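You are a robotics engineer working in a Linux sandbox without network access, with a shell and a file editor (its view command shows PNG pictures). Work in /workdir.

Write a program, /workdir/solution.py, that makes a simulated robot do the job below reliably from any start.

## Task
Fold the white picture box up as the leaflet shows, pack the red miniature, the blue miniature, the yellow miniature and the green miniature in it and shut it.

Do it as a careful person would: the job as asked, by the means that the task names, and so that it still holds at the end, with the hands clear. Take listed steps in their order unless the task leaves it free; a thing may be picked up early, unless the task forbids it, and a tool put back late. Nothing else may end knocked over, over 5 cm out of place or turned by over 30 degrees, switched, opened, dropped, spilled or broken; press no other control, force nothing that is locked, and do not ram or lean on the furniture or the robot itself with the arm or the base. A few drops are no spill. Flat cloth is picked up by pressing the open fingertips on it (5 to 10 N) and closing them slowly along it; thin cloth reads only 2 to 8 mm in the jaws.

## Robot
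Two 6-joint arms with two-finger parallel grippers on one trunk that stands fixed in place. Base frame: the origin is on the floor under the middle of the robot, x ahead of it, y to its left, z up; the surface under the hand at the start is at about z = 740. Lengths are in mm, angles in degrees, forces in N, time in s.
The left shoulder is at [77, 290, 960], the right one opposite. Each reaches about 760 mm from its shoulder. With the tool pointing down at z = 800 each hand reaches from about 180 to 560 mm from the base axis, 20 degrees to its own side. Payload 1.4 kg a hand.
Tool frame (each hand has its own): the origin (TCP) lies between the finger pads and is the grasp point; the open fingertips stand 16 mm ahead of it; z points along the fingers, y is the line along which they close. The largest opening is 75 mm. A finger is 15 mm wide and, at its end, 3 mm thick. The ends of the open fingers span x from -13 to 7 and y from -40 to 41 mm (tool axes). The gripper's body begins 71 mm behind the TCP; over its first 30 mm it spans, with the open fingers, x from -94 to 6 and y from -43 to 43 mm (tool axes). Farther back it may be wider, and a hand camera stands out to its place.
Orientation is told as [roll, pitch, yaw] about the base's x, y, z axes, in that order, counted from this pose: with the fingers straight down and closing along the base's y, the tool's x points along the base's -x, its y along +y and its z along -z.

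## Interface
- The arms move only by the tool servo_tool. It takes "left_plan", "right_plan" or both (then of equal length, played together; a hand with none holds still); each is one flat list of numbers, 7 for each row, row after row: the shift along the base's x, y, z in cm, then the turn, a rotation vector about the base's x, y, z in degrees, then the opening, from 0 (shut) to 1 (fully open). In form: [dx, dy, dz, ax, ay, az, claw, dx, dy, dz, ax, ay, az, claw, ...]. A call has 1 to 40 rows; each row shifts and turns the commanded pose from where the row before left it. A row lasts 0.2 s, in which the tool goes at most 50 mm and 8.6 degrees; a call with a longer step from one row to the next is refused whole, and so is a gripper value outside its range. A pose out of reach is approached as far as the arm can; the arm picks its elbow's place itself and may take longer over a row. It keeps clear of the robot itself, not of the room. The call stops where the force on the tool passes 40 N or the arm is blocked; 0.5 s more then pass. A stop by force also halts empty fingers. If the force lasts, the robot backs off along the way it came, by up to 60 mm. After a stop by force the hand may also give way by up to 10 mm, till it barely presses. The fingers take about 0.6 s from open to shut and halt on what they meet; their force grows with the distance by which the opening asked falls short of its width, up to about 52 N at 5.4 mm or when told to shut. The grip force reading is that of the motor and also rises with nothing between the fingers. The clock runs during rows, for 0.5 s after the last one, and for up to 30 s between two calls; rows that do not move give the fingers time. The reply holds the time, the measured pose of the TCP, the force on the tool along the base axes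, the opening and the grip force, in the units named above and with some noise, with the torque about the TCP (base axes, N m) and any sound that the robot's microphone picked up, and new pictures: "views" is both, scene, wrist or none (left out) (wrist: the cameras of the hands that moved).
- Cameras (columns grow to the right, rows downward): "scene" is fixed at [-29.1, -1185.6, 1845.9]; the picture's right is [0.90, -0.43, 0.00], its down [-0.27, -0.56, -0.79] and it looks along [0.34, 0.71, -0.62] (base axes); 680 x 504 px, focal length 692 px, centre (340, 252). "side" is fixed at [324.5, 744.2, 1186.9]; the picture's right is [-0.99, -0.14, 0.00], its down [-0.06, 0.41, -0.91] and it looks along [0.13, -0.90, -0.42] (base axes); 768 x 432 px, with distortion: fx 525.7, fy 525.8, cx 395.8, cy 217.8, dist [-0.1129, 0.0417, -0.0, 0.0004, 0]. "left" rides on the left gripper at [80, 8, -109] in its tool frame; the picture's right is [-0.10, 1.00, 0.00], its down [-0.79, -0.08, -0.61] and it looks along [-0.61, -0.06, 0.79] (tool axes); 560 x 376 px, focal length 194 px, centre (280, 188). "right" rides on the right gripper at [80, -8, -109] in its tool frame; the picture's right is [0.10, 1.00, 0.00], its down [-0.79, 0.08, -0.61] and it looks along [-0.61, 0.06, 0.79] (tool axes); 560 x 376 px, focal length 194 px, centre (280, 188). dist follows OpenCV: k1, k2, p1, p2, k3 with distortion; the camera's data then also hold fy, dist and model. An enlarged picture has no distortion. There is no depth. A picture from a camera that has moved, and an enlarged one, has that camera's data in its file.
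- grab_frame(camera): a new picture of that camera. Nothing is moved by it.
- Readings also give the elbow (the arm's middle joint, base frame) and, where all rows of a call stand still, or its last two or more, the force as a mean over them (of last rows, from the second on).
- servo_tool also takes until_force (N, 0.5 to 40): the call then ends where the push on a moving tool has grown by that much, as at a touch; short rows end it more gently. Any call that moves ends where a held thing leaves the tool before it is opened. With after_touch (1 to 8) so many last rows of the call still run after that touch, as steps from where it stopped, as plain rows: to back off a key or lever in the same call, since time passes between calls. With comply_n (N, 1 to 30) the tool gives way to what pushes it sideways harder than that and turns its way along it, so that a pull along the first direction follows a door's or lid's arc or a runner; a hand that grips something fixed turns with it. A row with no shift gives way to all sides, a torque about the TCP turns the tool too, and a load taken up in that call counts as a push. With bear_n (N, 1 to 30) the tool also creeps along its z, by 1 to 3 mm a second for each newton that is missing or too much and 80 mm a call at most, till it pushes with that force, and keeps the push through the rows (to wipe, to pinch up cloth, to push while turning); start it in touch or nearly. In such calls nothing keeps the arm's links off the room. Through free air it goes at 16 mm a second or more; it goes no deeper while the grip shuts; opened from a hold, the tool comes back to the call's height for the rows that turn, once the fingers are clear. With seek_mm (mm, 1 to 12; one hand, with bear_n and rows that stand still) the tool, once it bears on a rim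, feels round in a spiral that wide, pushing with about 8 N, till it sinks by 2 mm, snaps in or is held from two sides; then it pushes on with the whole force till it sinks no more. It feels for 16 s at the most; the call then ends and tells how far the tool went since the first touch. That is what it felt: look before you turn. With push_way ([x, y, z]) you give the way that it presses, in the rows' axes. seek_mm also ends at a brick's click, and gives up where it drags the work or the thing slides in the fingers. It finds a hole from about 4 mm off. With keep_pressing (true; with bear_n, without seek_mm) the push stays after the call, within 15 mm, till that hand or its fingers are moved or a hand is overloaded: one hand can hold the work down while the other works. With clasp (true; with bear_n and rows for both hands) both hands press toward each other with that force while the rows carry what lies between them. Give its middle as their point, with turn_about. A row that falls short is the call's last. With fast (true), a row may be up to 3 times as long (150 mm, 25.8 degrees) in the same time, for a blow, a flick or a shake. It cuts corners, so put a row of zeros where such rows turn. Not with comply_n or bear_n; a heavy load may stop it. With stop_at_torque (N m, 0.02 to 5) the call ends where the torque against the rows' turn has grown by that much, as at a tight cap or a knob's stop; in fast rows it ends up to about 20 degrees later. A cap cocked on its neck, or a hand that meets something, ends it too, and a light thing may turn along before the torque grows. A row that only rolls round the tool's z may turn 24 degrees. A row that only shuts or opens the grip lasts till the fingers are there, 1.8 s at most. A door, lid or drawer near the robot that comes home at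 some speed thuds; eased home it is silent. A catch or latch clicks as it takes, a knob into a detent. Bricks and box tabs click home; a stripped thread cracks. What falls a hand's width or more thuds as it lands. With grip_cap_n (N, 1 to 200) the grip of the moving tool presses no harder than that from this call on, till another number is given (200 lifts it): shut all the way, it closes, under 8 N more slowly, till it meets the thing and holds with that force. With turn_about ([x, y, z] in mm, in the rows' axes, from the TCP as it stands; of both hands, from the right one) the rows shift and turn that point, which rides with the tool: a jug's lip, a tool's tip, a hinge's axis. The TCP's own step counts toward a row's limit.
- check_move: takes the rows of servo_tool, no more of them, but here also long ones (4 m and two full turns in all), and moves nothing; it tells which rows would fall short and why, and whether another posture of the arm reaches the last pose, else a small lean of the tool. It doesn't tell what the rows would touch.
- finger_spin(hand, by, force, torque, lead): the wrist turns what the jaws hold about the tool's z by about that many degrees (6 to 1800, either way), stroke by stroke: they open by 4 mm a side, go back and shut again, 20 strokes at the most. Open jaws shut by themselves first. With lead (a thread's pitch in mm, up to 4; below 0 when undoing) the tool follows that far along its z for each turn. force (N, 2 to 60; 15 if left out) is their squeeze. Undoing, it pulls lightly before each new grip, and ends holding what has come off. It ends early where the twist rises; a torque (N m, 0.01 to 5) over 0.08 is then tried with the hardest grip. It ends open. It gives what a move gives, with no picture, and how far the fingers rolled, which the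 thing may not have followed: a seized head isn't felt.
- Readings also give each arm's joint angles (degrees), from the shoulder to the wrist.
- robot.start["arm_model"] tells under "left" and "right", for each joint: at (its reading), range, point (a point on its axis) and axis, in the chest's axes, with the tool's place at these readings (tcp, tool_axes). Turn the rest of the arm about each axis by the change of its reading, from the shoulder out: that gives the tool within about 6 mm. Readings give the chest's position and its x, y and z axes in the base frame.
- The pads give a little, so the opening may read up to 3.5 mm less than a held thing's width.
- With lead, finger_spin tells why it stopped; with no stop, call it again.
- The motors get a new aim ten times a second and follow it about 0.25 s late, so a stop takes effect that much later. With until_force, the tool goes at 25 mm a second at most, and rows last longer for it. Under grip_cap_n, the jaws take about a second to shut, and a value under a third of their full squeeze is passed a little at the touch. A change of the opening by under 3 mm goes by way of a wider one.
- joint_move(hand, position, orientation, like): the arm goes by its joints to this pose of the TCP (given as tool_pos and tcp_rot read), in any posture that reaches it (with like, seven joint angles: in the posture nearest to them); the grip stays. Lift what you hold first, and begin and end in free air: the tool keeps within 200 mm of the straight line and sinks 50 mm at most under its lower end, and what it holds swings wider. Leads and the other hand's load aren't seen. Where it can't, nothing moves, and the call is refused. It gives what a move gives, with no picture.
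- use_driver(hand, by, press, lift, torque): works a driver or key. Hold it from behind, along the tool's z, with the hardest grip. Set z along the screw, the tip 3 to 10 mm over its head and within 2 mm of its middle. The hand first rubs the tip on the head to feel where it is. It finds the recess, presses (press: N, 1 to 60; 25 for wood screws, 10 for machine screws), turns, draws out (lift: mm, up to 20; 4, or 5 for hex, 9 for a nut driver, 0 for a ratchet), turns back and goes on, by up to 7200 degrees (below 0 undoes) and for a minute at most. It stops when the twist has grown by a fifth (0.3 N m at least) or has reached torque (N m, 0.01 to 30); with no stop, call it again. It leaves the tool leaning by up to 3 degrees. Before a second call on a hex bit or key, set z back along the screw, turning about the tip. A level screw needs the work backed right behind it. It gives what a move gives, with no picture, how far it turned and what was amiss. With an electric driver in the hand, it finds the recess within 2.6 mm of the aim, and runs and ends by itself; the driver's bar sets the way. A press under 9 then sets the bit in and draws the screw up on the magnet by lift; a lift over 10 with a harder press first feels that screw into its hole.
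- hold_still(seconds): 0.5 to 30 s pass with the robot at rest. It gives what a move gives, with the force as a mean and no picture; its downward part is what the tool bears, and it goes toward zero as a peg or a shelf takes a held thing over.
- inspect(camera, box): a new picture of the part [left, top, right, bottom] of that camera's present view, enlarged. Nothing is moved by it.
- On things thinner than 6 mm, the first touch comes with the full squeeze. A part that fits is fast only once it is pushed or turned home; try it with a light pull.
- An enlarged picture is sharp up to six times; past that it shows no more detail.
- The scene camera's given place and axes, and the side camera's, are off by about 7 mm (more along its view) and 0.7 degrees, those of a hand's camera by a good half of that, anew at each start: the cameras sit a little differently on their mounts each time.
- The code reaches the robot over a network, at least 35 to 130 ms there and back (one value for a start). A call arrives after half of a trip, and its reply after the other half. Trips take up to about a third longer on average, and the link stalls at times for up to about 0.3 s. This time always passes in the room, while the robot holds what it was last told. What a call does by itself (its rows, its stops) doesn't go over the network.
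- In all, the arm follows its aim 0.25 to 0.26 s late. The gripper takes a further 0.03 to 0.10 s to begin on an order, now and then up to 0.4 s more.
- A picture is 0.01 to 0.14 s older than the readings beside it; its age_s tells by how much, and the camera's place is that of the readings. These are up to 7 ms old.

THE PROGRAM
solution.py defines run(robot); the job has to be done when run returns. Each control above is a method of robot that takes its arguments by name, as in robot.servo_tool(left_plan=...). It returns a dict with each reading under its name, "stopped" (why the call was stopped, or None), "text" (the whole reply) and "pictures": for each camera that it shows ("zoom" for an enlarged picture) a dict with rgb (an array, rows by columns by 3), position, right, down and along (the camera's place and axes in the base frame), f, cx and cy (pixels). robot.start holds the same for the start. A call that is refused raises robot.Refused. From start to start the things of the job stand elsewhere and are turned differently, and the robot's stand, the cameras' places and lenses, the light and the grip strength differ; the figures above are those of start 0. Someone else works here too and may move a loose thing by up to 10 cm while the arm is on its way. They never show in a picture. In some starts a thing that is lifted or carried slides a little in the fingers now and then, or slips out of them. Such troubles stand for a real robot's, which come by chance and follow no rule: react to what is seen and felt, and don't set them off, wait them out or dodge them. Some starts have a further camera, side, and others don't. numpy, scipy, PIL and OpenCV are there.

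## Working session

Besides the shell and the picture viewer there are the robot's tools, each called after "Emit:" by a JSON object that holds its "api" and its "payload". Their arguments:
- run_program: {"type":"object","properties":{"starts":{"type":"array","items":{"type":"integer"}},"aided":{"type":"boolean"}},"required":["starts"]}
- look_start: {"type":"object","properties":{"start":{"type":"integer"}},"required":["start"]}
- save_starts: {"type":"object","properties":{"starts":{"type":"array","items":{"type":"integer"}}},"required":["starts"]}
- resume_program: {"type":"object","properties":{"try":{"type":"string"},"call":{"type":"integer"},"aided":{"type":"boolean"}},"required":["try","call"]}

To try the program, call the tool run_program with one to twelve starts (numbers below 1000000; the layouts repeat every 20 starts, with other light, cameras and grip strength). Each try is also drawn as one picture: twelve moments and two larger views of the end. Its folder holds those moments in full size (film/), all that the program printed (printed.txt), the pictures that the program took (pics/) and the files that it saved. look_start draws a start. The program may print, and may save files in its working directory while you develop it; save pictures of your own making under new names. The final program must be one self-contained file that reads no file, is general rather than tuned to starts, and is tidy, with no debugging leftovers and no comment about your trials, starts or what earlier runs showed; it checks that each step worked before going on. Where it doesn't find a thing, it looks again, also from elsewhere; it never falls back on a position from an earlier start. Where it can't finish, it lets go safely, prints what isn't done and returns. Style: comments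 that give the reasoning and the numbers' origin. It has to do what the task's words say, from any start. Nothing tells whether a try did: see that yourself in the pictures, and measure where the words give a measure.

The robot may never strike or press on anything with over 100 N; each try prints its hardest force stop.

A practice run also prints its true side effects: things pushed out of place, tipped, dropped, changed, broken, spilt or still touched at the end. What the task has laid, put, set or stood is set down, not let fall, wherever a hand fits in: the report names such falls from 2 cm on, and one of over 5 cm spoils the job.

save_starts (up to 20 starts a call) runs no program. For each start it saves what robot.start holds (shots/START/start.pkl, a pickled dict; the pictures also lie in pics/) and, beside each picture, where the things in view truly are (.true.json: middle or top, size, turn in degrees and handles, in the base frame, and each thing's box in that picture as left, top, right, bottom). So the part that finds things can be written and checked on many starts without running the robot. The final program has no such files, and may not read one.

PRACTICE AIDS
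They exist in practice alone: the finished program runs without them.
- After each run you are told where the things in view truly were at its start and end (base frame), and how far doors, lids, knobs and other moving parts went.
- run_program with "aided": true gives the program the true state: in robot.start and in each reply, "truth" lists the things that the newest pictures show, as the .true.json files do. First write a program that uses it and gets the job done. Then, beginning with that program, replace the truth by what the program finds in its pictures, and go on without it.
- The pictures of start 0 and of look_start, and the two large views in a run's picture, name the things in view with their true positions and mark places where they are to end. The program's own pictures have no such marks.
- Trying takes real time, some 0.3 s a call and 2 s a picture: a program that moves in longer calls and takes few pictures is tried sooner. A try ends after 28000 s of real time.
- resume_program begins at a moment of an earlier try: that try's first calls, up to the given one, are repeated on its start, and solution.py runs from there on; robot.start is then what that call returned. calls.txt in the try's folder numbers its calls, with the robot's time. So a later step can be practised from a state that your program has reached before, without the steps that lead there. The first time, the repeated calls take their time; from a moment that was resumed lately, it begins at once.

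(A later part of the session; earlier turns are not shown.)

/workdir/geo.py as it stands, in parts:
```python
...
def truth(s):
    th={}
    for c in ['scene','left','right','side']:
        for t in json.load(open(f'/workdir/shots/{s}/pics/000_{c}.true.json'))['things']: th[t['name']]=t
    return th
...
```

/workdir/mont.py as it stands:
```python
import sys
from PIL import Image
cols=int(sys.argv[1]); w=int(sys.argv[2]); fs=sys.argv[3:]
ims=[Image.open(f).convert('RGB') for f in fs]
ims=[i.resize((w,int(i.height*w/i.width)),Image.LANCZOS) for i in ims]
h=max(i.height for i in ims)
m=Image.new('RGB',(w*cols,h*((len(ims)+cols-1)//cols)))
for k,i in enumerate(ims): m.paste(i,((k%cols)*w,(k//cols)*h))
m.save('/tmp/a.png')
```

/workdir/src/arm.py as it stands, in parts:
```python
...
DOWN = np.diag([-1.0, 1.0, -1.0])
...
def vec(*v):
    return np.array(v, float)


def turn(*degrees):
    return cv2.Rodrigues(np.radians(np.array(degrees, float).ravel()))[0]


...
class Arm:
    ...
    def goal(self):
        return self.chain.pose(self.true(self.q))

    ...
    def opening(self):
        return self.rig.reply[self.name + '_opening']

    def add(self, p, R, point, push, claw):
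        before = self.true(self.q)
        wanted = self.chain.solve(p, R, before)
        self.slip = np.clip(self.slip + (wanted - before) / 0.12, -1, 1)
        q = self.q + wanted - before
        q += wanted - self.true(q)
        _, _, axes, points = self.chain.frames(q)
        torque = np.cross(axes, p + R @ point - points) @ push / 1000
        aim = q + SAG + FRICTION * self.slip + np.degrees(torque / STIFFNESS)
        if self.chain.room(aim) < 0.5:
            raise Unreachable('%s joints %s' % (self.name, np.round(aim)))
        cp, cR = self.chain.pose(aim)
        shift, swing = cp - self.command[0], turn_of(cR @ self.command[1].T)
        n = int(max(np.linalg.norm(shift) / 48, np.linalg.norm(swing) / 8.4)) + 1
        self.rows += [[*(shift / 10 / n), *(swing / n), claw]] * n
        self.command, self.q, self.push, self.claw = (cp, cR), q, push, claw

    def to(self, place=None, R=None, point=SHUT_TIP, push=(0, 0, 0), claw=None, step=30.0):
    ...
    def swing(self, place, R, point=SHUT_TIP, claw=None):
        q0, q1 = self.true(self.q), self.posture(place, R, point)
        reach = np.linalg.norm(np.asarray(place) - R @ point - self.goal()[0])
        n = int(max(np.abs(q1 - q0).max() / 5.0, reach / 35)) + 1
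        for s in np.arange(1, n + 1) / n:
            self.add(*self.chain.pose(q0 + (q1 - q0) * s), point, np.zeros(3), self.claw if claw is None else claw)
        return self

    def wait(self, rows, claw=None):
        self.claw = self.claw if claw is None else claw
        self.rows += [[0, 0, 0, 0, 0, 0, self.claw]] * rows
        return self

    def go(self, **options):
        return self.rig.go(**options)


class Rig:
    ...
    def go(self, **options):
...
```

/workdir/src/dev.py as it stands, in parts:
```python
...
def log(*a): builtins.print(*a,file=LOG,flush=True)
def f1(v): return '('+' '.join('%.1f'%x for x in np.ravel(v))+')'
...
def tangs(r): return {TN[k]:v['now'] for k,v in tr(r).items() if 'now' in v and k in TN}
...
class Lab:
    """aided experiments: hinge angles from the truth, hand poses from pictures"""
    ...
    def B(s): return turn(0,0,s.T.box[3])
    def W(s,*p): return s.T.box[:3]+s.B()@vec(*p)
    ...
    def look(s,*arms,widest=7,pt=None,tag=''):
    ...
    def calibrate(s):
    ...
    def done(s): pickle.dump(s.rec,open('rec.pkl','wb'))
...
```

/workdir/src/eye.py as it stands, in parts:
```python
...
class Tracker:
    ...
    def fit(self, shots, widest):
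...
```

```bash
cd /workdir && cat src/e_fold.py && cat src/e_ear.py && cat dry.py && cat mk && cat geo.py
```

```text
def run(robot):
    s=Lab(robot); s.calibrate(); L,Rt,g,W=s.L,s.R,s.g,s.W
    def ang(a,name):
        r=robot.inspect(camera=a.name,box=[100,20,460,260]); s.truth.update(tangs(r)); return tangs(r).get(name,0)
    def fold(arm,name,H,u,ell,yaw,pitch=0,over=20,press=26,stop=30,final=True):
        H,u=vec(*H,3),vec(*u,0); ax=np.cross(u,vec(0,0,1))
        R0=turn(0,0,yaw)@DOWN; sg=np.sign(R0[:,1]@u)
        Rl=lambda roll:s.B()@turn(u*pitch)@turn(ax*roll)@R0
        A=lambda op:vec(0,-sg*(op/2+1),16)
        P=(0,0,-press)
        G=lambda:g.reply[arm.name+'_grasp_force']
        def st(tag):
            o.append('%s: %.1f op%.1f/%.1f g%.1f'%(tag,ang(arm,name),arm.opening(),arm.claw*75,G()))
        th=0
        for attempt in range(12):
            o=[]; c,e=ell*np.cos(np.radians(th)),ell*np.sin(np.radians(th))
            stage=1 if e<3 else 2 if th<stop else 3
            if stage==3 and not final: return
            a={1:16,2:min(32,69-c),3:25}[stage]
            op=a+c+5; at=H-u*(a+1); r0=-np.degrees(3/op) if stage==1 else 0
            arm.swing(W(*(at+(0,0,e+20))),Rl(r0),A(op),claw=op/75).go(grip_cap_n=200); s.look(arm,pt=A(op))
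            arm.to(W(*(at+(0,0,11))),point=A(op)).to(W(*at),Rl(r0),point=A(op),step=3).to(point=vec(0,0,16) if stage==1 else A(op),push=P).go()
            if stage==1:
                for k in range(5):
                    arm.to(push=P,claw=(arm.opening()-(7 if k==0 else 3.5))/75).wait(1).go(); st('pinch')
                    if G()>9: break
                op=arm.opening()
                arm.to(R=Rl(r0+1),point=A(op),push=P,step=2).go()
                for _ in range(3):
                    if G()>18: break
                    arm.to(point=A(op),push=P,claw=arm.claw-1.6/75).wait(1).go(); st('more')
                for roll in range(3,26,3):
                    arm.to(R=Rl(roll),point=A(op),push=P,step=1.2).go(); st(roll)
                    if G()<.5: break
            elif stage==2:
                arm.wait(1,claw=(op-8)/75).go(); st('pinch')
                for roll in range(3,31,3):
                    r=np.radians(roll); w=a*np.cos(r)+np.sqrt(max(0,ell**2-min(a*np.sin(r)+e,.8*ell)**2))
                    arm.to(W(*at),Rl(roll),point=A(w),push=P,step=4,claw=(w-3)/75)
                arm.go(); st('rolled')
            else:
                arm.wait(1,claw=(op-8)/75).go(); st('pinch')
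                for roll,w in ((10,48),(20,40),(25,30),(30,20),(35,10),(40,0),(50,0),(58,0)):
                    arm.to(W(*(H-u*min(a+1,3+w))),Rl(roll),point=A(w),push=(0,0,-20),step=3,claw=w/75).go(); st(roll)
                s.zoom('scene',W(*H))
                if name=='side+': g.reply=robot.hold_still(seconds=25); st('held')
            arm.wait(1,claw=min(1,(arm.opening()+22)/75)).go(); arm.to(step=3); p,R=arm.goal()
            arm.to(p+R@vec(0,0,16-45)+vec(0,0,10)).go(); st('free'); th=s.truth.get(name,th+20)
            log(name,stage,' | '.join(o))
            if stage==3: return
    Rt.swing(vec(300,-350,900),DOWN)
    fold(L,'side+',(91.5,0),(1,0),39,-90)
    L.swing(vec(300,300,900),DOWN).go()
    g.reply=robot.hold_still(seconds=25); s.zoom('scene',W(0,-100,0),w=130)
    s.done()
def run(robot):
    s=Lab(robot); s.calibrate(); L,Rt,g,W=s.L,s.R,s.g,s.W
    def ang(a,name):
        r=robot.inspect(camera=a.name,box=[100,20,460,260]); s.truth.update(tangs(r)); return tangs(r).get(name,0)
    def fold(arm,name,H,u,ell,a,yaw,F,press=22,top=36,th0=0,pitch=0):
        H,u=vec(*H,3),vec(*u,0); ax=np.cross(u,vec(0,0,1))
        R0=turn(0,0,yaw)@DOWN; sg=np.sign(R0[:,1]@u)
        Rl=lambda roll:s.B()@turn(u*pitch*max(roll,0))@turn(ax*roll)@R0
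        A=lambda op:vec(0,-sg*(op/2+1),16)
        c=np.cos(np.radians(th0)); e=ell*np.sin(np.radians(th0))
        op=min(75,a+ell*c+5); P=(0,0,-press); at=H-u*(a+1); r0=-np.degrees(3/op) if th0<8 else 0
        G=lambda:g.reply[arm.name+'_grasp_force']
        def st(tag):
            o.append('%s: %.1f op%.1f/%.1f g%.1f'%(tag,ang(arm,name),arm.opening(),arm.claw*75,G()))
        o=[]
        arm.swing(W(*(at+(0,0,60))),Rl(r0),A(op),claw=op/75).go(grip_cap_n=200); s.look(arm,pt=A(op))
        arm.to(W(*(at+(0,0,11))),point=A(op)).to(W(*at),Rl(r0),point=A(op),step=3).to(point=vec(0,0,16) if th0<8 else A(op),push=P).go()
        t=arm.opening()-6.5
        arm.wait(1,claw=t/75).go(); st('pinch')
        for _ in range(5):
            if G()>F*.7: break
            t-=1.2; arm.to(push=P,claw=t/75).wait(1).go(); st('more')
        op=arm.opening()
        span=lambda roll:(lambda r:a*np.cos(r)+np.sqrt(max(0,ell**2-(a*np.sin(r)+e)**2)))(np.radians(roll-r0))
        last=r0
        for k,roll in enumerate(range(int(r0)+3,top,4)):
            t-=span(last)-span(roll)+np.clip((F-G())/9,-.3,1); last=roll
            ok=arm.to(R=Rl(roll),point=A(op),push=P,step=2,claw=t/75).go()
            st(roll)
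            if not ok or G()<.5: break
        arm.wait(1,claw=min(1,(op+8)/75)).go(); arm.to(step=3).to(W(*(at+(0,0,60))),Rl(0),point=A(op)).go(); st('free')
        log(name,F,a,' | '.join(o))
    Rt.swing(vec(300,-350,900),DOWN)
    # friction: both tips on the base
    L.swing(W(0,0,50),s.B()@DOWN,claw=.8).go(); s.look(L)
    L.to(W(0,0,12)).to(W(0,0,3),step=3).to(push=(0,0,-20)).go(); o=[]
    for op in (56,55,54,53,52,51,50): L.to(push=(0,0,-20),claw=op/75).wait(1).go(); o.append('%.1f/%.1f g%.1f Fz%.0f'%(L.opening(),op,g.reply['left_grasp_force'],g.reply['left_force'][2]))
    log(' | '.join(o)); L.to(step=3).to(W(0,0,50)).go()
    X=108
    fold(L,'ear+',(X,93.5),(0,1),50,18,0,8,top=32,pitch=-.3)
    th=s.truth.get('ear+',25)
    if th>10: fold(L,'ear+',(X+3,93.5),(0,1),50,10,0,6,top=32,th0=th,pitch=-.3,press=15)
    if s.truth.get('ear+',50)>35:
        A=lambda op=75:vec(0,-op/2-1,16)
        Rl=lambda roll,pitch=0:s.B()@turn(0,pitch,0)@turn(roll,0,0)@DOWN
        X=108
        L.to(W(X,88,60),Rl(0,5),A(50),claw=50/75).to(W(X,88,12),point=A(50)).to(W(X,88,3),point=A(50),step=3).to(push=(0,0,-10)).go(); s.look(L,pt=A(50))
        for op,roll in ((35,5),(28,10),(20,10),(10,5),(0,0)):
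            L.to(W(X,90,3),Rl(roll,5),A(op),push=(0,0,-10),claw=op/75,step=3).go(grip_cap_n=15); log(op,roll,L.opening(),g.reply['left_grasp_force'],ang(L,'ear+'))
        L.to(W(X,93.5,3),Rl(0,5),push=(0,0,-4),step=3).go(grip_cap_n=200); s.look(L); s.zoom('scene',W(X,100,0))
        p,R=L.goal(); hinge=R.T@(W(91.5,93.5,1.4)-p)
        for pitch in (-2,-8,-15,-25,-35):
            L.to(W(91.5,93.5,1.4),Rl(0,pitch),hinge,push=(0,0,-8),step=4).go(); log(pitch,L.opening(),f1(g.reply['left_wrist_torque']),ang(L,'side+'),s.truth.get('ear+'))
        s.look(L); s.zoom('scene',W(X,100,0))
        L.wait(1,claw=.3).to(step=3).to(W(60,93,80)).go(); s.look(L); s.zoom('scene',W(X,100,0))
    s.done()
"""offline reach check: python3 dry.py START  (a robot that just follows its rows)"""
import pickle,sys,runpy,os,io,contextlib,numpy as np
from scipy.spatial.transform import Rotation as Rot
st=pickle.load(open(f'/workdir/shots/{sys.argv[1]}/start.pkl','rb'))
import geo; st["truth"]=list(geo.truth(int(sys.argv[1])).values())
os.makedirs('/tmp/dry',exist_ok=True); os.chdir('/tmp/dry')
m=runpy.run_path('/workdir/solution.py')
D=np.diag([-1.,1,-1])
class Fake:
    class Refused(Exception): pass
    def __init__(s):
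        s.start=st; s.r=dict(st); s.r['pictures']=dict(st['pictures'],zoom=st['pictures']['scene']); s.r['text']=''
        s.ch={h:m['Chain'](st['arm_model'][h],np.array([0,0,960.])) for h in('left','right')}
    def servo_tool(s,**k):
        r=dict(s.r)
        for h in('left','right'):
            if h+'_plan' not in k: continue
            p=np.array(r[h+'_tool_pos']);R=Rot.from_euler('xyz',r[h+'_tcp_rot'],degrees=True).as_matrix()@D
            q=np.array(r[h+'_joint angles'])[[0,1,3,4,5,6]]
            for row in np.reshape(k[h+'_plan'],(-1,7)):
                p=p+row[:3]*10; R=m['turn'](row[3:6])@R; q=s.ch[h].solve(p,R,q)
            r[h+'_tool_pos']=p.tolist(); r[h+'_tcp_rot']=Rot.from_matrix(R@D).as_euler('xyz',degrees=True).tolist(); r[h+'_joint angles']=np.insert(q,2,0).tolist(); r[h+'_opening']=row[6]*75
        s.r=r; return r
    def __getattr__(s,n): return lambda **k:s.r
with contextlib.redirect_stdout(io.StringIO()): m['run'](Fake())
print('dry ok')
#!/bin/bash
cd /workdir; cat src/arm.py src/box.py src/eye.py src/dev.py src/e.py > solution.py; for s in "$@"; do python3 dry.py $s 2>&1 | tail -6; done
import json,pickle,collections
import numpy as np
acc=collections.defaultdict(list)
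def truth(s):
    th={}
    for c in ['scene','left','right','side']:
        for t in json.load(open(f'/workdir/shots/{s}/pics/000_{c}.true.json'))['things']: th[t['name']]=t
    return th
if __name__=='__main__':
  for s in range(20):
    th=truth(s)
    b=th['white picture box']; a=np.radians(b['yaw']+180)
    R=np.array([[np.cos(a),-np.sin(a),0],[np.sin(a),np.cos(a),0],[0,0,1]])
    o=np.array(b['centre']);o[2]=740
    for n,t in th.items():
        if 'box' not in n: continue
        for k in ['centre','pivot','top']:
            if k in t: acc[n,k].append(R.T@(np.array(t[k])-o))
        if 'handles' in t: acc[n,'h'].append(R.T@(np.array(t['handles'][0])-o))
        if 'axis' in t: acc[n,'ax'].append(R.T@(np.array(t['axis'])))
  for k in sorted(acc): print(k,np.round(np.mean(acc[k],0),1),len(acc[k]))
  print([t for t in truth(13).values() if 'dry' in t['name']])
```

Emit:
{"api": "run_program", "payload": {"starts": [4], "aided": true}}

```text
start 4: the program crashed; ended at 133 s after 179 calls; force stops 0; side effects: flat box is still touched; picture: runs/036_start4/film.png
truly, at the start (base frame, mm): white picture box middle [328.0, 4.0, 741.0], turned 170.0 degrees; red miniature middle [573.0, -113.0, 754.0], turned 85.0 degrees; white picture box inside top [327.0, 3.0, 743.0], turned 170.0 degrees; blue miniature middle [585.0, -31.0, 754.0], turned 80.0 degrees; yellow miniature middle [596.0, 50.0, 754.0], turned 83.0 degrees; green miniature middle [607.0, 131.0, 754.0], turned 79.0 degrees; white picture box back wall middle [308.0, -110.0, 741.0], turned to -0.0 degrees (shut 90.0, open 0.0); white picture box inner wall middle [355.0, 164.0, 741.0], turned to 0.0 degrees (shut 90.0, open 0.0); white picture box wall top middle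 [351.0, 142.0, 741.0], turned to 0.0 degrees (shut 90.0, open 0.0); white picture box front wall middle [347.0, 119.0, 741.0], turned to -0.0 degrees (shut 90.0, open 0.0); white picture box left back ear middle [417.0, -128.0, 741.0], turned to 0.0 degrees (shut 90.0, open 0.0); white picture box lid middle [289.0, -220.0, 741.0], turned to 0.0 degrees (shut 90.0, open 0.0); white picture box right back ear middle [199.0, -91.0, 741.0], turned to 0.0 degrees (shut 90.0, open 0.0); white picture box right front ear middle [238.0, 139.0, 741.0], turned to 0.0 degrees (shut 90.0, open 0.0); white picture box left front ear middle [457.0, 101.0, 741.0], turned to 0.0 degrees (shut 90.0, open 0.0); white picture box left lid wing middle [389.0, -239.0, 741.0], turned to 0.0 degrees (shut 90.0, open 0.0)
truly, at the end (base frame, mm): white picture box middle [333.0, 4.0, 741.0], turned 169.0 degrees; red miniature middle [573.0, -113.0, 754.0], turned 85.0 degrees; white picture box inside top [333.0, 3.0, 743.0], turned 169.0 degrees; blue miniature middle [585.0, -31.0, 754.0], turned 80.0 degrees; yellow miniature middle [596.0, 50.0, 754.0], turned 83.0 degrees; green miniature middle [607.0, 131.0, 754.0], turned 79.0 degrees; white picture box left side middle [443.0, -16.0, 742.0], turned to 0.2 degrees (shut 90.0, open 0.0); white picture box left front ear middle [464.0, 99.0, 742.0], turned to 0.0 degrees (shut 90.0, open 0.0); white picture box front wall middle [355.0, 119.0, 742.0], turned to 0.2 degrees (shut 90.0, open 0.0); white picture box wall top middle [359.0, 141.0, 742.0], turned to -0.0 degrees (shut 90.0, open 0.0); white picture box inner wall middle [363.0, 163.0, 742.0], turned to -0.0 degrees (shut 90.0, open 0.0); drying board middle [590.0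, 9.0, 743.0], turned 82.0 degrees; white picture box left back ear middle [421.0, -130.0, 742.0], turned to 0.1 degrees (shut 90.0, open 0.0); white picture box lid flap middle [272.0, -324.0, 742.0], turned to 0.0 degrees (shut 90.0, open 0.0); white picture box back wall middle [312.0, -110.0, 742.0], turned to 0.1 degrees (shut 90.0, open 0.0); white picture box right side middle [224.0, 25.0, 742.0], turned to 0.1 degrees (shut 90.0, open 0.0)
truly, parts that move: white picture box back wall turns from 90 (shut) to 0 (open) degrees: -0 at the start, -0 to 0.1 on the way, 0.1 at the end; white picture box inner wall turns from 90 (shut) to 0 (open) degrees: 0 at the start, 0 to 0 on the way, -0 at the end; white picture box wall top turns from 90 (shut) to 0 (open) degrees: 0 at the start, 0 to 0 on the way, -0 at the end; white picture box front wall turns from 90 (shut) to 0 (open) degrees: -0 at the start, -0 to 0.3 on the way, 0.2 at the end; white picture box left back ear turns from 90 (shut) to 0 (open) degrees: 0 at the start, 0 to 0.1 on the way, 0.1 at the end; white picture box lid turns from 90 (shut) to 0 (open) degrees: 0 at the start, -0.2 to 0 on the way, -0 at the end; white picture box right back ear turns from 90 (shut) to 0 (open) degrees: 0 at the start, 0 to 0 on the way, 0 at the end; white picture box right front ear turns from 90 (shut) to 0 (open) degrees: 0 at the start, 0 to 0 on the way, 0 at the end
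Traceback (most recent call last):
  File "solution.py", line 606, in run
    trial(*S); trial(*S,bias=.7); trial(*S,bias=.7,press=32); trial(*S,pitch=-15); trial(*S,pitch=-30,bias=.5); trial(*S,bias=-.5); trial(*S,a=31,bias=.5);  trial(*S,dwell=1,bias=.5)
                                                                                                                                    ~~~~~^^^^^^^^^^^^^^^^^
  File "solution.py", line 602, in trial
    arm.wait(1,claw=(op+8)/75).go(); arm.to(step=3).to(W(*(at+(0,0,25))),point=A(op)).go()
    ~~~~~~~~~~~~~~~~~~~~~~~~~~~~~^^
  File "solution.py", line 189, in go
    return self.rig.go(**options)
           ~~~~~~~~~~~^^^^^^^^^^^
  File "solution.py", line 204, in go
    self.reply = self.robot.servo_tool(**plans, **options)
                 ~~~~~~~~~~~~~~~~~~~~~^^^^^^^^^^^^^^^^^^^^
Refused: 1.0053333333333334 is not a number from 0 to 1
```

```bash
cd /workdir && grep -v '^  >> $' $(./last 4)/log.txt | grep -v '^v'
```

```text
side+ pitch 0 P 26 bias 0 a 16 : 0.1 o53.5 g10.8 | 2.3 g10.5 | 3.7 g10.6 | 5.2 g9.5 | 6.5 g10.2 | 7.9 g9.5 | 8.6 g9.1 | 10.3 g8.5 | 0.0 g0.1 free 0.0
side+ pitch 0 P 26 bias 0.7 a 16 : 0.1 o52.3 g11.7 | 2.4 g10.6 | 3.9 g10.6 | 5.3 g10.5 | 6.3 g9.8 | 7.6 g9.7 | 9.0 g9.4 | 10.2 g8.4 | 0.0 g0.0 free 0.1
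side+ pitch 0 P 32 bias 0.7 a 16 : 0.1 o52.8 g12.2 | 2.2 g10.6 | 4.3 g10.6 | 5.3 g10.7 | 6.8 g9.6 | 8.1 g9.6 | 9.7 g8.8 | 10.5 g8.6 | 0.0 g0.0 free 0.0
side+ pitch -15 P 26 bias 0 a 16 : 0.2 o50.9 g10.6 | 2.6 g10.0 | 4.4 g10.4 | 5.5 g9.7 | 6.8 g9.1 | 7.7 g8.9 | 9.5 g8.8 | 10.1 g8.0 | 0.1 g0.1 free 0.1
side+ pitch -30 P 26 bias 0.5 a 16 : 0.5 o49.2 g10.4 | 3.7 g9.8 | 4.3 g10.3 | 6.2 g9.9 | 6.9 g9.2 | 8.3 g9.2 | 9.2 g8.3 | 0.3 g0.0 free 0.3
side+ pitch 0 P 26 bias -0.5 a 16 : 0.2 o54.2 g13.2 | 2.5 g12.7 | 3.6 g12.7 | 5.4 g12.1 | 6.3 g11.9 | 7.5 g12.4 | 9.1 g10.4 | 10.6 g10.4 | 11.4 g10.8 | 0.0 g0.0 free 0.1
```

```bash
cd /workdir
sed -i 's/self.rows += \[\[\*(shift \/ 10 \/ n), \*(swing \/ n), claw\]\] \* n/self.rows += [[*(shift \/ 10 \/ n), *(swing \/ n), np.clip(claw, 0, 1)]] * n/; s/self.rows += \[\[0, 0, 0, 0, 0, 0, self.claw\]\] \* rows/self.rows += [[0, 0, 0, 0, 0, 0, np.clip(self.claw, 0, 1)]] * rows/' src/arm.py
cat > src/e.py <<'E'
def run(robot):
    s=Lab(robot); s.calibrate(); L,Rt,g,W=s.L,s.R,s.g,s.W
    def ang(a,name):
        r=robot.inspect(camera=a.name,box=[100,20,460,260]); s.truth.update(tangs(r)); return tangs(r).get(name,0)
    def hold(t):
        for _ in range(t//30): g.reply=robot.hold_still(seconds=30)
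    class Hand:
        def __init__(h,arm,H,u,yaw,pitch):
            h.arm,h.H,h.u=arm,vec(*H,3),vec(*u,0); h.ax=np.cross(h.u,vec(0,0,1)); h.R0=turn(0,0,yaw)@DOWN; h.sg=np.sign(h.R0[:,1]@h.u); h.pitch=pitch
            h.px=-6*np.sign((turn(h.u*pitch)@h.R0)[2,0]) if pitch else 0
        def R(h,roll): return s.B()@turn(h.ax*roll)@turn(h.u*h.pitch)@h.R0
        def A(h,op): return vec(h.px,-h.sg*(op/2+1),16)
        def G(h): return g.reply[h.arm.name+'_grasp_force']
    def catch(hs,name,ell,top,dwell=0,a=16,F=8.5):
        op=a+ell+4; r0=-np.degrees(2.8/op); P=(0,0,-26); o=[]
        for h in hs: h.at=h.H-h.u*(a+1); h.arm.swing(W(*(h.at+(0,0,25))),h.R(r0),h.A(op),claw=op/75)
        g.go(grip_cap_n=200); s.look(*[h.arm for h in hs])
        for h in hs: h.arm.to(W(*(h.at+(0,0,11))),point=h.A(op)).to(W(*h.at),h.R(r0),point=h.A(op),step=3).to(point=vec(h.px,0,16),push=P)
        g.go()
        st=lambda:o.append('%.1f g'%ang(hs[0].arm,name)+'/'.join('%.0f'%h.G() for h in hs))
        for k in range(5):
            for h in hs:
                if k==0 or h.G()<F: h.arm.wait(1,claw=(h.arm.opening()-(6.5 if k==0 else 3))/75)
            g.go()
            if min(h.G() for h in hs)>F: break
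        st()
        for h in hs: h.op=h.arm.opening()
        for roll in np.arange(r0+2,r0+30,2):
            for h in hs: h.arm.to(R=h.R(roll),point=h.A(h.op),push=P,step=1.1)
            g.go(); st(); th=s.truth.get(name,0)
            if max(h.G() for h in hs)<1 or th>top: break
        if dwell: hold(dwell); st()
        for h in hs: h.arm.wait(1,claw=(h.op+8)/75)
        g.go()
        for h in hs: h.arm.to(step=3).to(W(*(h.at+(0,0,35))),point=h.A(op))
        g.go(); st(); log(name,'catch',' | '.join(o))
    def lever(h,name,ell):
        th=s.truth.get(name,20); c,e=ell*np.cos(np.radians(th)),ell*np.sin(np.radians(th)); arm=h.arm; P=(0,0,-26)
        a=min(32,69-c); op=a+c+5; at=h.H-h.u*(a+1)
        arm.swing(W(*(at+(0,0,e+20))),h.R(0),h.A(op),claw=op/75).go(); s.look(arm)
        arm.to(W(*(at+(0,0,11))),point=h.A(op)).to(W(*at),point=h.A(op),step=3).to(point=h.A(op),push=P).go()
        arm.wait(1,claw=(op-8)/75).go()
        for roll in range(3,31,3):
            r=np.radians(roll); w=a*np.cos(r)+np.sqrt(max(0,ell**2-min(a*np.sin(r)+e,.8*ell)**2))
            arm.to(W(*at),h.R(roll),point=h.A(w),push=P,step=4,claw=(w-3)/75)
        arm.go(); top=ang(arm,name); free(arm); log(name,'lever',top,ang(arm,name))
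    def free(arm):
        arm.wait(1,claw=min(1,(arm.opening()+22)/75)).go(); arm.to(step=3); p,R=arm.goal()
        arm.to(p+R@vec(0,0,16-45)+vec(0,0,10)).go()
    def twist(h,name,ell,dwell):
        th=s.truth.get(name,40); c,e=ell*np.cos(np.radians(th)),ell*np.sin(np.radians(th)); arm=h.arm; P=(0,0,-20); a=25 if th<60 else 12
        op=a+max(c,5)+8; at=h.H-h.u*(a+1); o=[]
        arm.swing(W(*(at+(0,0,e+20))),h.R(0),h.A(op),claw=op/75).go(); s.look(arm)
        arm.to(W(*(at+(0,0,11))),point=h.A(op)).to(W(*at),point=h.A(op),step=3).to(point=h.A(op),push=P).go()
        for roll,w in ((10,48),(20,40),(25,30),(30,20),(35,10),(40,0),(48,0)):
            w=min(w,op); arm.to(W(*(h.H-h.u*min(a+1,3+w))),h.R(roll),point=h.A(w),push=P,step=3,claw=w/75)
        arm.go()
        for _ in range(dwell//30+1):
            o.append('%.1f T%s'%(ang(arm,name),f1(np.array(g.reply[arm.name+'_wrist_torque'])*10)))
            if _<dwell//30: hold(30)
        free(arm); o.append('free %.1f'%ang(arm,name)); hold(30); o.append('%.1f'%ang(arm,name)); log(name,'twist',dwell,' | '.join(o))
    l,r=Hand(L,(91.5,75),(1,0),-90,-22),Hand(Rt,(91.5,-75),(1,0),90,22)
    Rt.swing(vec(300,-350,900),DOWN)
    catch([l],'side+',39,6,dwell=60)
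    catch([l,r],'side+',39,35,F=12)
    Rt.swing(vec(300,-350,900),DOWN).go()
    m=Hand(L,(91.5,30),(1,0),-90,0)
    for _ in range(3):
        lever(m,'side+',39)
        if s.truth.get('side+',40)>28: break
    for t in (0,30,120,300): twist(m,'side+',39,t)
    hold(120); log(ang(L,'side+'))
    s.done()
E
./mk 4
```

```text
dry ok
```

Emit:
{"api": "run_program", "payload": {"starts": [4], "aided": true}}

```text
start 4: the program ran to its end; ended at 910 s after 155 calls; force stops 1, the hardest at 40 N; side effects: none; picture: runs/037_start4/film.png
truly, at the start (base frame, mm): white picture box middle [328.0, 4.0, 741.0], turned 170.0 degrees; red miniature middle [573.0, -113.0, 754.0], turned 85.0 degrees; white picture box inside top [327.0, 3.0, 743.0], turned 170.0 degrees; blue miniature middle [585.0, -31.0, 754.0], turned 80.0 degrees; yellow miniature middle [596.0, 50.0, 754.0], turned 83.0 degrees; green miniature middle [607.0, 131.0, 754.0], turned 79.0 degrees; white picture box back wall middle [308.0, -110.0, 741.0], turned to -0.0 degrees (shut 90.0, open 0.0); white picture box inner wall middle [355.0, 164.0, 741.0], turned to 0.0 degrees (shut 90.0, open 0.0); white picture box wall top middle [351.0, 142.0, 741.0], turned to 0.0 degrees (shut 90.0, open 0.0); white picture box front wall middle [347.0, 119.0, 741.0], turned to -0.0 degrees (shut 90.0, open 0.0); white picture box left back ear middle [417.0, -128.0, 741.0], turned to 0.0 degrees (shut 90.0, open 0.0); white picture box lid middle [289.0, -220.0, 741.0], turned to 0.0 degrees (shut 90.0, open 0.0); white picture box right back ear middle [199.0, -91.0, 741.0], turned to 0.0 degrees (shut 90.0, open 0.0); white picture box right front ear middle [238.0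, 139.0, 741.0], turned to 0.0 degrees (shut 90.0, open 0.0); white picture box left front ear middle [457.0, 101.0, 741.0], turned to 0.0 degrees (shut 90.0, open 0.0); white picture box left lid wing middle [389.0, -239.0, 741.0], turned to 0.0 degrees (shut 90.0, open 0.0)
truly, at the end (base frame, mm): white picture box middle [350.0, 3.0, 741.0], turned 167.0 degrees; red miniature middle [573.0, -113.0, 754.0], turned 85.0 degrees; white picture box inside top [349.0, 1.0, 743.0], turned 167.0 degrees; blue miniature middle [585.0, -31.0, 754.0], turned 80.0 degrees; yellow miniature middle [596.0, 50.0, 754.0], turned 83.0 degrees; green miniature middle [607.0, 131.0, 754.0], turned 79.0 degrees; white picture box left side middle [458.0, -23.0, 742.0], turned to 0.1 degrees (shut 90.0, open 0.0); white picture box front wall middle [377.0, 116.0, 742.0], turned to 0.2 degrees (shut 90.0, open 0.0); white picture box left front ear middle [485.0, 91.0, 742.0], turned to 0.4 degrees (shut 90.0, open 0.0); white picture box wall top middle [382.0, 138.0, 742.0], turned to -0.0 degrees (shut 90.0, open 0.0); white picture box inner wall middle [387.0, 160.0, 742.0], turned to -0.0 degrees (shut 90.0, open 0.0); white picture box back wall middle [323.0, -110.0, 742.0], turned to 0.0 degrees (shut 90.0, open 0.0); white picture box right side middle [242.0, 28.0, 742.0], turned to 0.1 degrees (shut 90.0, open 0.0); white picture box left back ear middle [431.0, -135.0, 742.0], turned to 0.9 degrees (shut 90.0, open 0.0); white picture box lid flap middle [273.0, -322.0, 741.0], turned to -0.0 degrees (shut 90.0, open 0.0); white picture box right front ear middle [269.0, 142.0, 742.0], turned to 0.2 degrees (shut 90.0, open 0.0)
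truly, parts that move: white picture box back wall turns from 90 (shut) to 0 (open) degrees: -0 at the start, -0 to 0.3 on the way, 0 at the end; white picture box inner wall turns from 90 (shut) to 0 (open) degrees: 0 at the start, 0 to 0 on the way, -0 at the end; white picture box wall top turns from 90 (shut) to 0 (open) degrees: 0 at the start, 0 to 0 on the way, -0 at the end; white picture box front wall turns from 90 (shut) to 0 (open) degrees: -0 at the start, -0 to 0.5 on the way, 0.2 at the end; white picture box left back ear turns from 90 (shut) to 0 (open) degrees: 0 at the start, 0 to 1.3 on the way, 0.9 at the end; white picture box lid turns from 90 (shut) to 0 (open) degrees: 0 at the start, -0.2 to 0 on the way, -0 at the end; white picture box right back ear turns from 90 (shut) to 0 (open) degrees: 0 at the start, 0 to 0 on the way, 0 at the end; white picture box right front ear turns from 90 (shut) to 0 (open) degrees: 0 at the start, 0 to 0.4 on the way, 0.2 at the end
```

```bash
cd /workdir && grep -v '^  >> $' $(./last 4)/log.txt | grep -v '^v'
```

```text
side+ catch 0.0 g9 | 2.3 g8 | 5.4 g9 | 7.3 g8 | 7.3 g6 | 0.2 g0
side+ catch 0.2 g10/12 | 2.7 g10/11 | 5.3 g10/10 | 7.6 g9/10 | 10.0 g8/10 | 12.5 g7/8 | 0.2 g0/0 | 0.2 g0/0
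side+ lever 0.1 0.1
side+ lever 0.2 0.2
side+ lever 0.2 0.2
side+ twist 0 0.3 T(0.7 -0.6 0.6) | free 0.3 | 0.3
side+ twist 30 0.2 T(0.0 -1.1 0.7) | 0.2 T(0.1 -1.2 0.6) | free 0.2 | 0.2
  >> stopped in row 2 (left hand): the force on the tool passed its limit at 40 N (the readings are from after the stop); the commanded pose is now the measured one
side+ twist 120 0.0 T(0.3 0.5 0.1) | 0.0 T(0.2 0.2 0.0) | 0.0 T(0.5 -0.1 -0.5) | 0.0 T(-0.1 0.4 -0.1) | 0.0 T(0.2 0.4 0.0) | free 0.0 | 0.0
  >> stopped in row 1 (left hand): the arm was blocked (hand on something outside); the commanded pose is now the measured one
side+ twist 300 0.1 T(0.4 -1.0 0.6) | 0.1 T(0.9 -1.6 0.8) | 0.1 T(0.7 -1.4 1.2) | 0.1 T(0.6 -1.4 1.1) | 0.1 T(0.9 -1.7 1.3) | 0.1 T(0.9 -1.6 0.8) | 0.1 T(0.5 -1.3 1.2) | 0.1 T(0.8 -1.5 0.9) | 0.1 T(0.6 -1.5 1.1) | 0.1 T(1.3 -1.8 1.0) | 0.1 T(0.6 -1.8 1.2) | free 0.1 | 0.1
0.1
```

```bash
cd /workdir
python3 - <<'E'
s=open('/workdir/src/e.py').read()
i=s.index("    l,r=Hand(")
s=s[:i]+'''    def ratchet(h1,h2,name,ell):
        P=(0,0,-26); o=[]; r0=-3
        st=lambda t='':o.append('%s %.1f o%.0f g%.0f/%.0f'%(t,ang(h2.arm,name),h2.arm.opening(),h1.G(),h2.G()))
        for h,a in ((h1,16),(h2,28)):
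            h.a=a; h.op=a+ell+4; h.at=h.H-h.u*(a+1); h.arm.swing(W(*(h.at+(0,0,25))),h.R(r0),h.A(h.op),claw=h.op/75)
        g.go(grip_cap_n=200); s.look(h1.arm,h2.arm)
        for h in (h1,h2): h.arm.to(W(*(h.at+(0,0,11))),point=h.A(h.op)).to(W(*h.at),h.R(r0),point=h.A(h.op),step=3).to(point=vec(h.px,0,16),push=P)
        g.go()
        def pinch(h,F):
            for k in range(5):
                h.arm.wait(1,claw=(h.arm.opening()-(6.5 if k==0 else 4))/75).go()
                if h.G()>F: break
            h.op=h.arm.opening()
        pinch(h1,8.5); st('p1')
        h1.arm.to(R=h1.R(r0+5.5),point=h1.A(h1.op),push=P,step=1.1).go(); st('up')
        pinch(h2,12); st('p2')
        h2.arm.to(R=h2.R(r0+3),point=h2.A(h2.op),push=P,step=1.1).go(); st('2')
        h1.arm.wait(1,claw=(h1.op+9)/75).go(); st('rel'); h1.arm.to(step=3).to(W(*(h1.at-h1.u*10+(0,0,70))),point=h1.A(h1.op)).go(); st('gone')
        a=h2.op-ell; e=4.5; w0=h2.op; order=h2.arm.claw*75
        for roll in range(3,31,3):
            r=np.radians(roll-r0); w=a*np.cos(r)+np.sqrt(max(0,ell**2-min(a*np.sin(r)+e,.8*ell)**2))
            h2.arm.to(W(*h2.at),h2.R(roll),point=h2.A(w),push=P,step=2,claw=(order+w-w0)/75).go(); st(roll)
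        free(h2.arm); st('free'); log(name,'ratchet',' | '.join(o))
    l,r=Hand(L,(91.5,70),(1,0),-90,-15),Hand(Rt,(91.5,-80),(1,0),90,25)
    ratchet(r,l,'side+',39)
    Rt.swing(vec(300,-350,900),DOWN).go()
    m=Hand(L,(91.5,30),(1,0),-90,0)
    if s.truth.get('side+',40)<5: return
    for _ in range(3):
        if s.truth.get('side+',40)>28: break
        lever(m,'side+',39)
    for t in (0,30,120,300): twist(m,'side+',39,t)
    hold(120); log(ang(L,'side+'))
    s.done()
'''
open('/workdir/src/e.py','w').write(s)
E
./mk 4
```

```text
dry ok
```

Emit:
{"api": "run_program", "payload": {"starts": [4], "aided": true}}

```text
start 4: the program ran to its end; ended at 853 s after 156 calls; force stops 2, the hardest at 40 N; side effects: none; picture: runs/038_start4/film.png
truly, at the start (base frame, mm): white picture box middle [328.0, 4.0, 741.0], turned 170.0 degrees; red miniature middle [573.0, -113.0, 754.0], turned 85.0 degrees; white picture box inside top [327.0, 3.0, 743.0], turned 170.0 degrees; blue miniature middle [585.0, -31.0, 754.0], turned 80.0 degrees; yellow miniature middle [596.0, 50.0, 754.0], turned 83.0 degrees; green miniature middle [607.0, 131.0, 754.0], turned 79.0 degrees; white picture box back wall middle [308.0, -110.0, 741.0], turned to -0.0 degrees (shut 90.0, open 0.0); white picture box inner wall middle [355.0, 164.0, 741.0], turned to 0.0 degrees (shut 90.0, open 0.0); white picture box wall top middle [351.0, 142.0, 741.0], turned to 0.0 degrees (shut 90.0, open 0.0); white picture box front wall middle [347.0, 119.0, 741.0], turned to -0.0 degrees (shut 90.0, open 0.0); white picture box left back ear middle [417.0, -128.0, 741.0], turned to 0.0 degrees (shut 90.0, open 0.0); white picture box lid middle [289.0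, -220.0, 741.0], turned to 0.0 degrees (shut 90.0, open 0.0); white picture box right back ear middle [199.0, -91.0, 741.0], turned to 0.0 degrees (shut 90.0, open 0.0); white picture box right front ear middle [238.0, 139.0, 741.0], turned to 0.0 degrees (shut 90.0, open 0.0); white picture box left front ear middle [457.0, 101.0, 741.0], turned to 0.0 degrees (shut 90.0, open 0.0); white picture box left lid wing middle [389.0, -239.0, 741.0], turned to 0.0 degrees (shut 90.0, open 0.0)
truly, at the end (base frame, mm): white picture box middle [229.0, 5.0, 742.0], turned -178.0 degrees; red miniature middle [573.0, -113.0, 754.0], turned 85.0 degrees; white picture box inside top [229.0, 3.0, 743.0], turned -178.0 degrees; blue miniature middle [585.0, -31.0, 754.0], turned 80.0 degrees; yellow miniature middle [596.0, 50.0, 754.0], turned 83.0 degrees; green miniature middle [607.0, 131.0, 754.0], turned 79.0 degrees; white picture box left side middle [338.0, 8.0, 751.0], turned to 28.2 degrees (shut 90.0, open 0.0); white picture box left front ear middle [334.0, 125.0, 751.0], turned to 1.3 degrees (shut 90.0, open 0.0); white picture box left back ear middle [341.0, -108.0, 751.0], turned to 0.9 degrees (shut 90.0, open 0.0); white picture box front wall middle [226.0, 121.0, 742.0], turned to 0.3 degrees (shut 90.0, open 0.0); white picture box wall top middle [225.0, 144.0, 742.0], turned to -0.0 degrees (shut 90.0, open 0.0); white picture box lid flap middle [238.0, -329.0, 741.0], turned to -0.0 degrees (shut 90.0, open 0.0); white picture box back wall middle [232.0, -112.0, 742.0], turned to -0.0 degrees (shut 90.0, open 0.0); white picture box inner wall middle [225.0, 166.0, 742.0], turned to -0.0 degrees (shut 90.0, open 0.0); white picture box left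 lid wing middle [337.0, -222.0, 742.0], turned to 1.3 degrees (shut 90.0, open 0.0); white picture box lid middle [235.0, -223.0, 741.0], turned to 0.0 degrees (shut 90.0, open 0.0)
truly, parts that move: white picture box back wall turns from 90 (shut) to 0 (open) degrees: -0 at the start, -0.2 to 2.9 on the way, -0 at the end; white picture box inner wall turns from 90 (shut) to 0 (open) degrees: 0 at the start, 0 to 0 on the way, -0 at the end; white picture box wall top turns from 90 (shut) to 0 (open) degrees: 0 at the start, 0 to 0 on the way, -0 at the end; white picture box front wall turns from 90 (shut) to 0 (open) degrees: -0 at the start, -0 to 0.8 on the way, 0.3 at the end; white picture box left back ear turns from 90 (shut) to 0 (open) degrees: 0 at the start, 0 to 0.9 on the way, 0.9 at the end; white picture box lid turns from 90 (shut) to 0 (open) degrees: 0 at the start, -0.3 to 0.4 on the way, 0 at the end; white picture box right back ear turns from 90 (shut) to 0 (open) degrees: 0 at the start, 0 to 0 on the way, 0 at the end; white picture box right front ear turns from 90 (shut) to 0 (open) degrees: 0 at the start, 0 to 0.4 on the way, 0.3 at the end
```

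```bash
cd /workdir && grep -v '^  >> $' $(./last 4)/log.txt | grep -v '^v'
```

```text
  >> stopped in row 2 (left hand): the arm was blocked (hand on something outside); the commanded pose is now the measured one
  >> stopped in row 7 (left hand): the arm was blocked (hand on something outside); the commanded pose is now the measured one
  >> stopped in row 7 (left hand): the arm was blocked (hand on something outside); the commanded pose is now the measured one
side+ ratchet p1 0.2 o71 g12/0 | up 7.5 o71 g10/0 | p2 7.3 o58 g10/13 | 2 11.2 o58 g8/12 | rel 11.3 o58 g0/12 | gone 11.2 o58 g0/12 | 3 17.6 o57 g0/10 | 6 22.5 o57 g0/7 | 9 26.1 o56 g0/6 | 12 31.0 o55 g0/7 | 15 35.0 o54 g0/4 | 18 37.4 o54 g0/2 | 21 41.2 o53 g0/4 | 24 17.7 o52 g0/0 | 27 17.7 o51 g0/0 | 30 17.7 o49 g0/0 | free 17.7 o71 g0/0
side+ lever 9.3 9.4
side+ lever 9.0 9.0
side+ lever 13.9 13.9
  >> stopped in row 21 (left hand): the force on the tool passed its limit at 40 N (the readings are from after the stop); the commanded pose is now the measured one
side+ twist 0 33.0 T(-0.4 -0.8 0.4) | free 33.0 | 33.0
  >> stopped in row 15 (left hand): the held thing left the tool; the commanded pose is now the measured one
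side+ twist 30 101.7 T(0.6 0.6 0.8) | 106.0 T(0.3 0.3 0.5) | free 60.3 | 60.3
  >> stopped in row 20 (left hand): the force on the tool passed its limit at 40 N (the readings are from after the stop); the commanded pose is now the measured one
side+ twist 120 124.8 T(7.5 21.7 5.8) | 127.1 T(5.6 9.5 3.5) | 127.9 T(4.5 7.9 2.6) | 128.4 T(3.8 6.6 1.7) | 128.8 T(3.5 6.0 1.5) | free 76.6 | 76.5
side+ twist 300 10.6 T(-0.6 -1.2 0.0) | 10.5 T(-0.6 -1.0 0.9) | 10.4 T(-0.4 -1.6 1.0) | 10.2 T(0.2 -1.9 1.0) | 10.1 T(-0.1 -2.0 0.8) | 10.0 T(0.2 -2.0 0.6) | 9.9 T(-0.1 -2.0 0.7) | 9.7 T(0.7 -2.2 1.2) | 9.6 T(0.1 -2.0 1.4) | 9.5 T(0.6 -2.5 1.5) | 9.4 T(1.0 -2.4 1.9) | free 28.1 | 28.2
28.2
```

```bash
cd /workdir
grep -v '^  >> $' $(./last 4)/log.txt | cut -c1-170 | head -22; sed -n 1,22p $(./last 4)/calls.txt | cut -c1-200; grep -h 'side+ 3' runs/035_start5/log.txt | cut -c1-400
```

```text
v01  l fit 725/788 (326.3 4.6 739.7 -8.3) tip (21.4 106.7 146.1) op 74.9 F (0.1 0.9 1.8) |  box (328.0 4.0 741.0) -10.0 t0
v03  l fit 479/551 (327.6 7.1 739.4 -8.2) tip (81.9 81.8 113.5) op 74.9 F (0.9 -0.9 0.2) |  box (328.0 4.0 741.0) -10.0 t0
v05  l fit 487/510 (327.6 8.2 739.2 -8.3) tip (47.5 72.6 102.5) op 74.9 F (-0.5 -1.2 1.6) |  box (328.0 4.0 741.0) -10.0 t0
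v07  r fit 427/532 (324.7 8.4 740.4 -8.1) tip (105.2 -75.9 29.0) op 59.0 F (-3.7 -1.6 1.8) |  box (328.0 4.0 741.0) -10.0 t0
  >> stopped in row 2 (left hand): the arm was blocked (hand on something outside); the commanded pose is now the measured one
  >> stopped in row 7 (left hand): the arm was blocked (hand on something outside); the commanded pose is now the measured one
  >> stopped in row 7 (left hand): the arm was blocked (hand on something outside); the commanded pose is now the measured one
side+ ratchet p1 0.2 o71 g12/0 | up 7.5 o71 g10/0 | p2 7.3 o58 g10/13 | 2 11.2 o58 g8/12 | rel 11.3 o58 g0/12 | gone 11.2 o58 g0/12 | 3 17.6 o57 g0/10 | 6 22.5 o57 g0/7 |
v08  l fit 153/153 (324.2 7.2 740.3 -8.3) tip (84.3 29.9 27.1) op 74.4 F (-6.6 6.0 0.4) | side+=18 box (329.0 3.0 742.0) -10.0 t0
side+ lever 9.3 9.4
v09  l fit 148/148 (322.9 7.0 740.3 -8.1) tip (87.4 28.6 24.3) op 73.0 F (-7.0 4.4 -0.1) | side+=9 ear+=1 box (327.0 3.0 741.0) -10.0 t0
side+ lever 9.0 9.0
v10  l fit 148/150 (321.1 7.0 740.4 -7.7) tip (88.1 29.5 23.9) op 74.9 F (-6.8 4.0 1.1) | side+=9 ear+=1 box (325.0 3.0 741.0) -9.0 t0
side+ lever 13.9 13.9
v11  l fit 151/155 (318.7 6.4 740.4 -7.6) tip (92.4 29.5 26.7) op 70.8 F (-9.3 6.1 1.1) | side+=14 ear+=1 box (323.0 3.0 741.0) -9.0 t0
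  >> stopped in row 21 (left hand): the force on the tool passed its limit at 40 N (the readings are from after the stop); the commanded pose is now the measured one
side+ twist 0 33.0 T(-0.4 -0.8 0.4) | free 33.0 | 33.0
v12  l fit 163/180 (303.7 3.3 740.2 -6.8) tip (107.3 31.4 34.8) op 65.5 F (-9.8 5.9 0.8) | side+=33 ear+=1 box (307.0 0.0 741.0) -8.0 t0
  >> stopped in row 15 (left hand): the held thing left the tool; the commanded pose is now the measured one
side+ twist 30 101.7 T(0.6 0.6 0.8) | 106.0 T(0.3 0.3 0.5) | free 60.3 | 60.3
v13  l fit 33/222 (301.0 2.6 740.1 -8.0) tip (91.0 31.5 50.0) op 38.9 F (-8.8 5.3 0.8) | side+=60 box (275.0 1.0 742.0) -5.0 t0
  >> stopped in row 20 (left hand): the force on the tool passed its limit at 40 N (the readings are from after the stop); the commanded pose is now the measured one
1 2.4 s servo_tool
2 2.5 s grab_frame
3 2.6 s grab_frame
4 5.1 s servo_tool
5 5.2 s grab_frame
6 5.3 s grab_frame
7 9.6 s servo_tool
8 9.7 s grab_frame
9 9.8 s grab_frame
10 15.2 s servo_tool
11 15.3 s grab_frame
12 15.4 s grab_frame
13 18.5 s servo_tool
14 19.5 s servo_tool
15 20.8 s servo_tool
16 22.1 s servo_tool
17 22.2 s inspect
18 24.0 s servo_tool
19 24.0 s inspect
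20 25.0 s servo_tool
21 25.8 s servo_tool
22 26.6 s servo_tool
side+ 3 pinch: 32.2 op57.2/55.4 g10.3 | 10: 48.9 op48.2/48.0 g0.3 | 20: 53.8 op39.8/40.0 g0.1 | 25: 56.2 op31.6/30.0 g9.9 | 30: 70.3 op22.4/20.0 g15.9 | 35: 115.7 op9.6/10.0 g2.3 | 40: 127.3 op2.0/0.0 g58.6 | 50: 135.7 op2.0/0.0 g58.0 | 58: 136.5 op2.0/0.0 g58.1 | held: 136.9 op2.0/0.0 g58.3 | free: 81.7 op24.0/24.0 g0.2
```

```bash
cd /workdir && d=$(./last 4); python3 mont.py 3 520 $d/v06.png $d/v07.png $d/v08.png $d/v09.png $d/v10.png $d/v11.png
```

```text
(no output)
```

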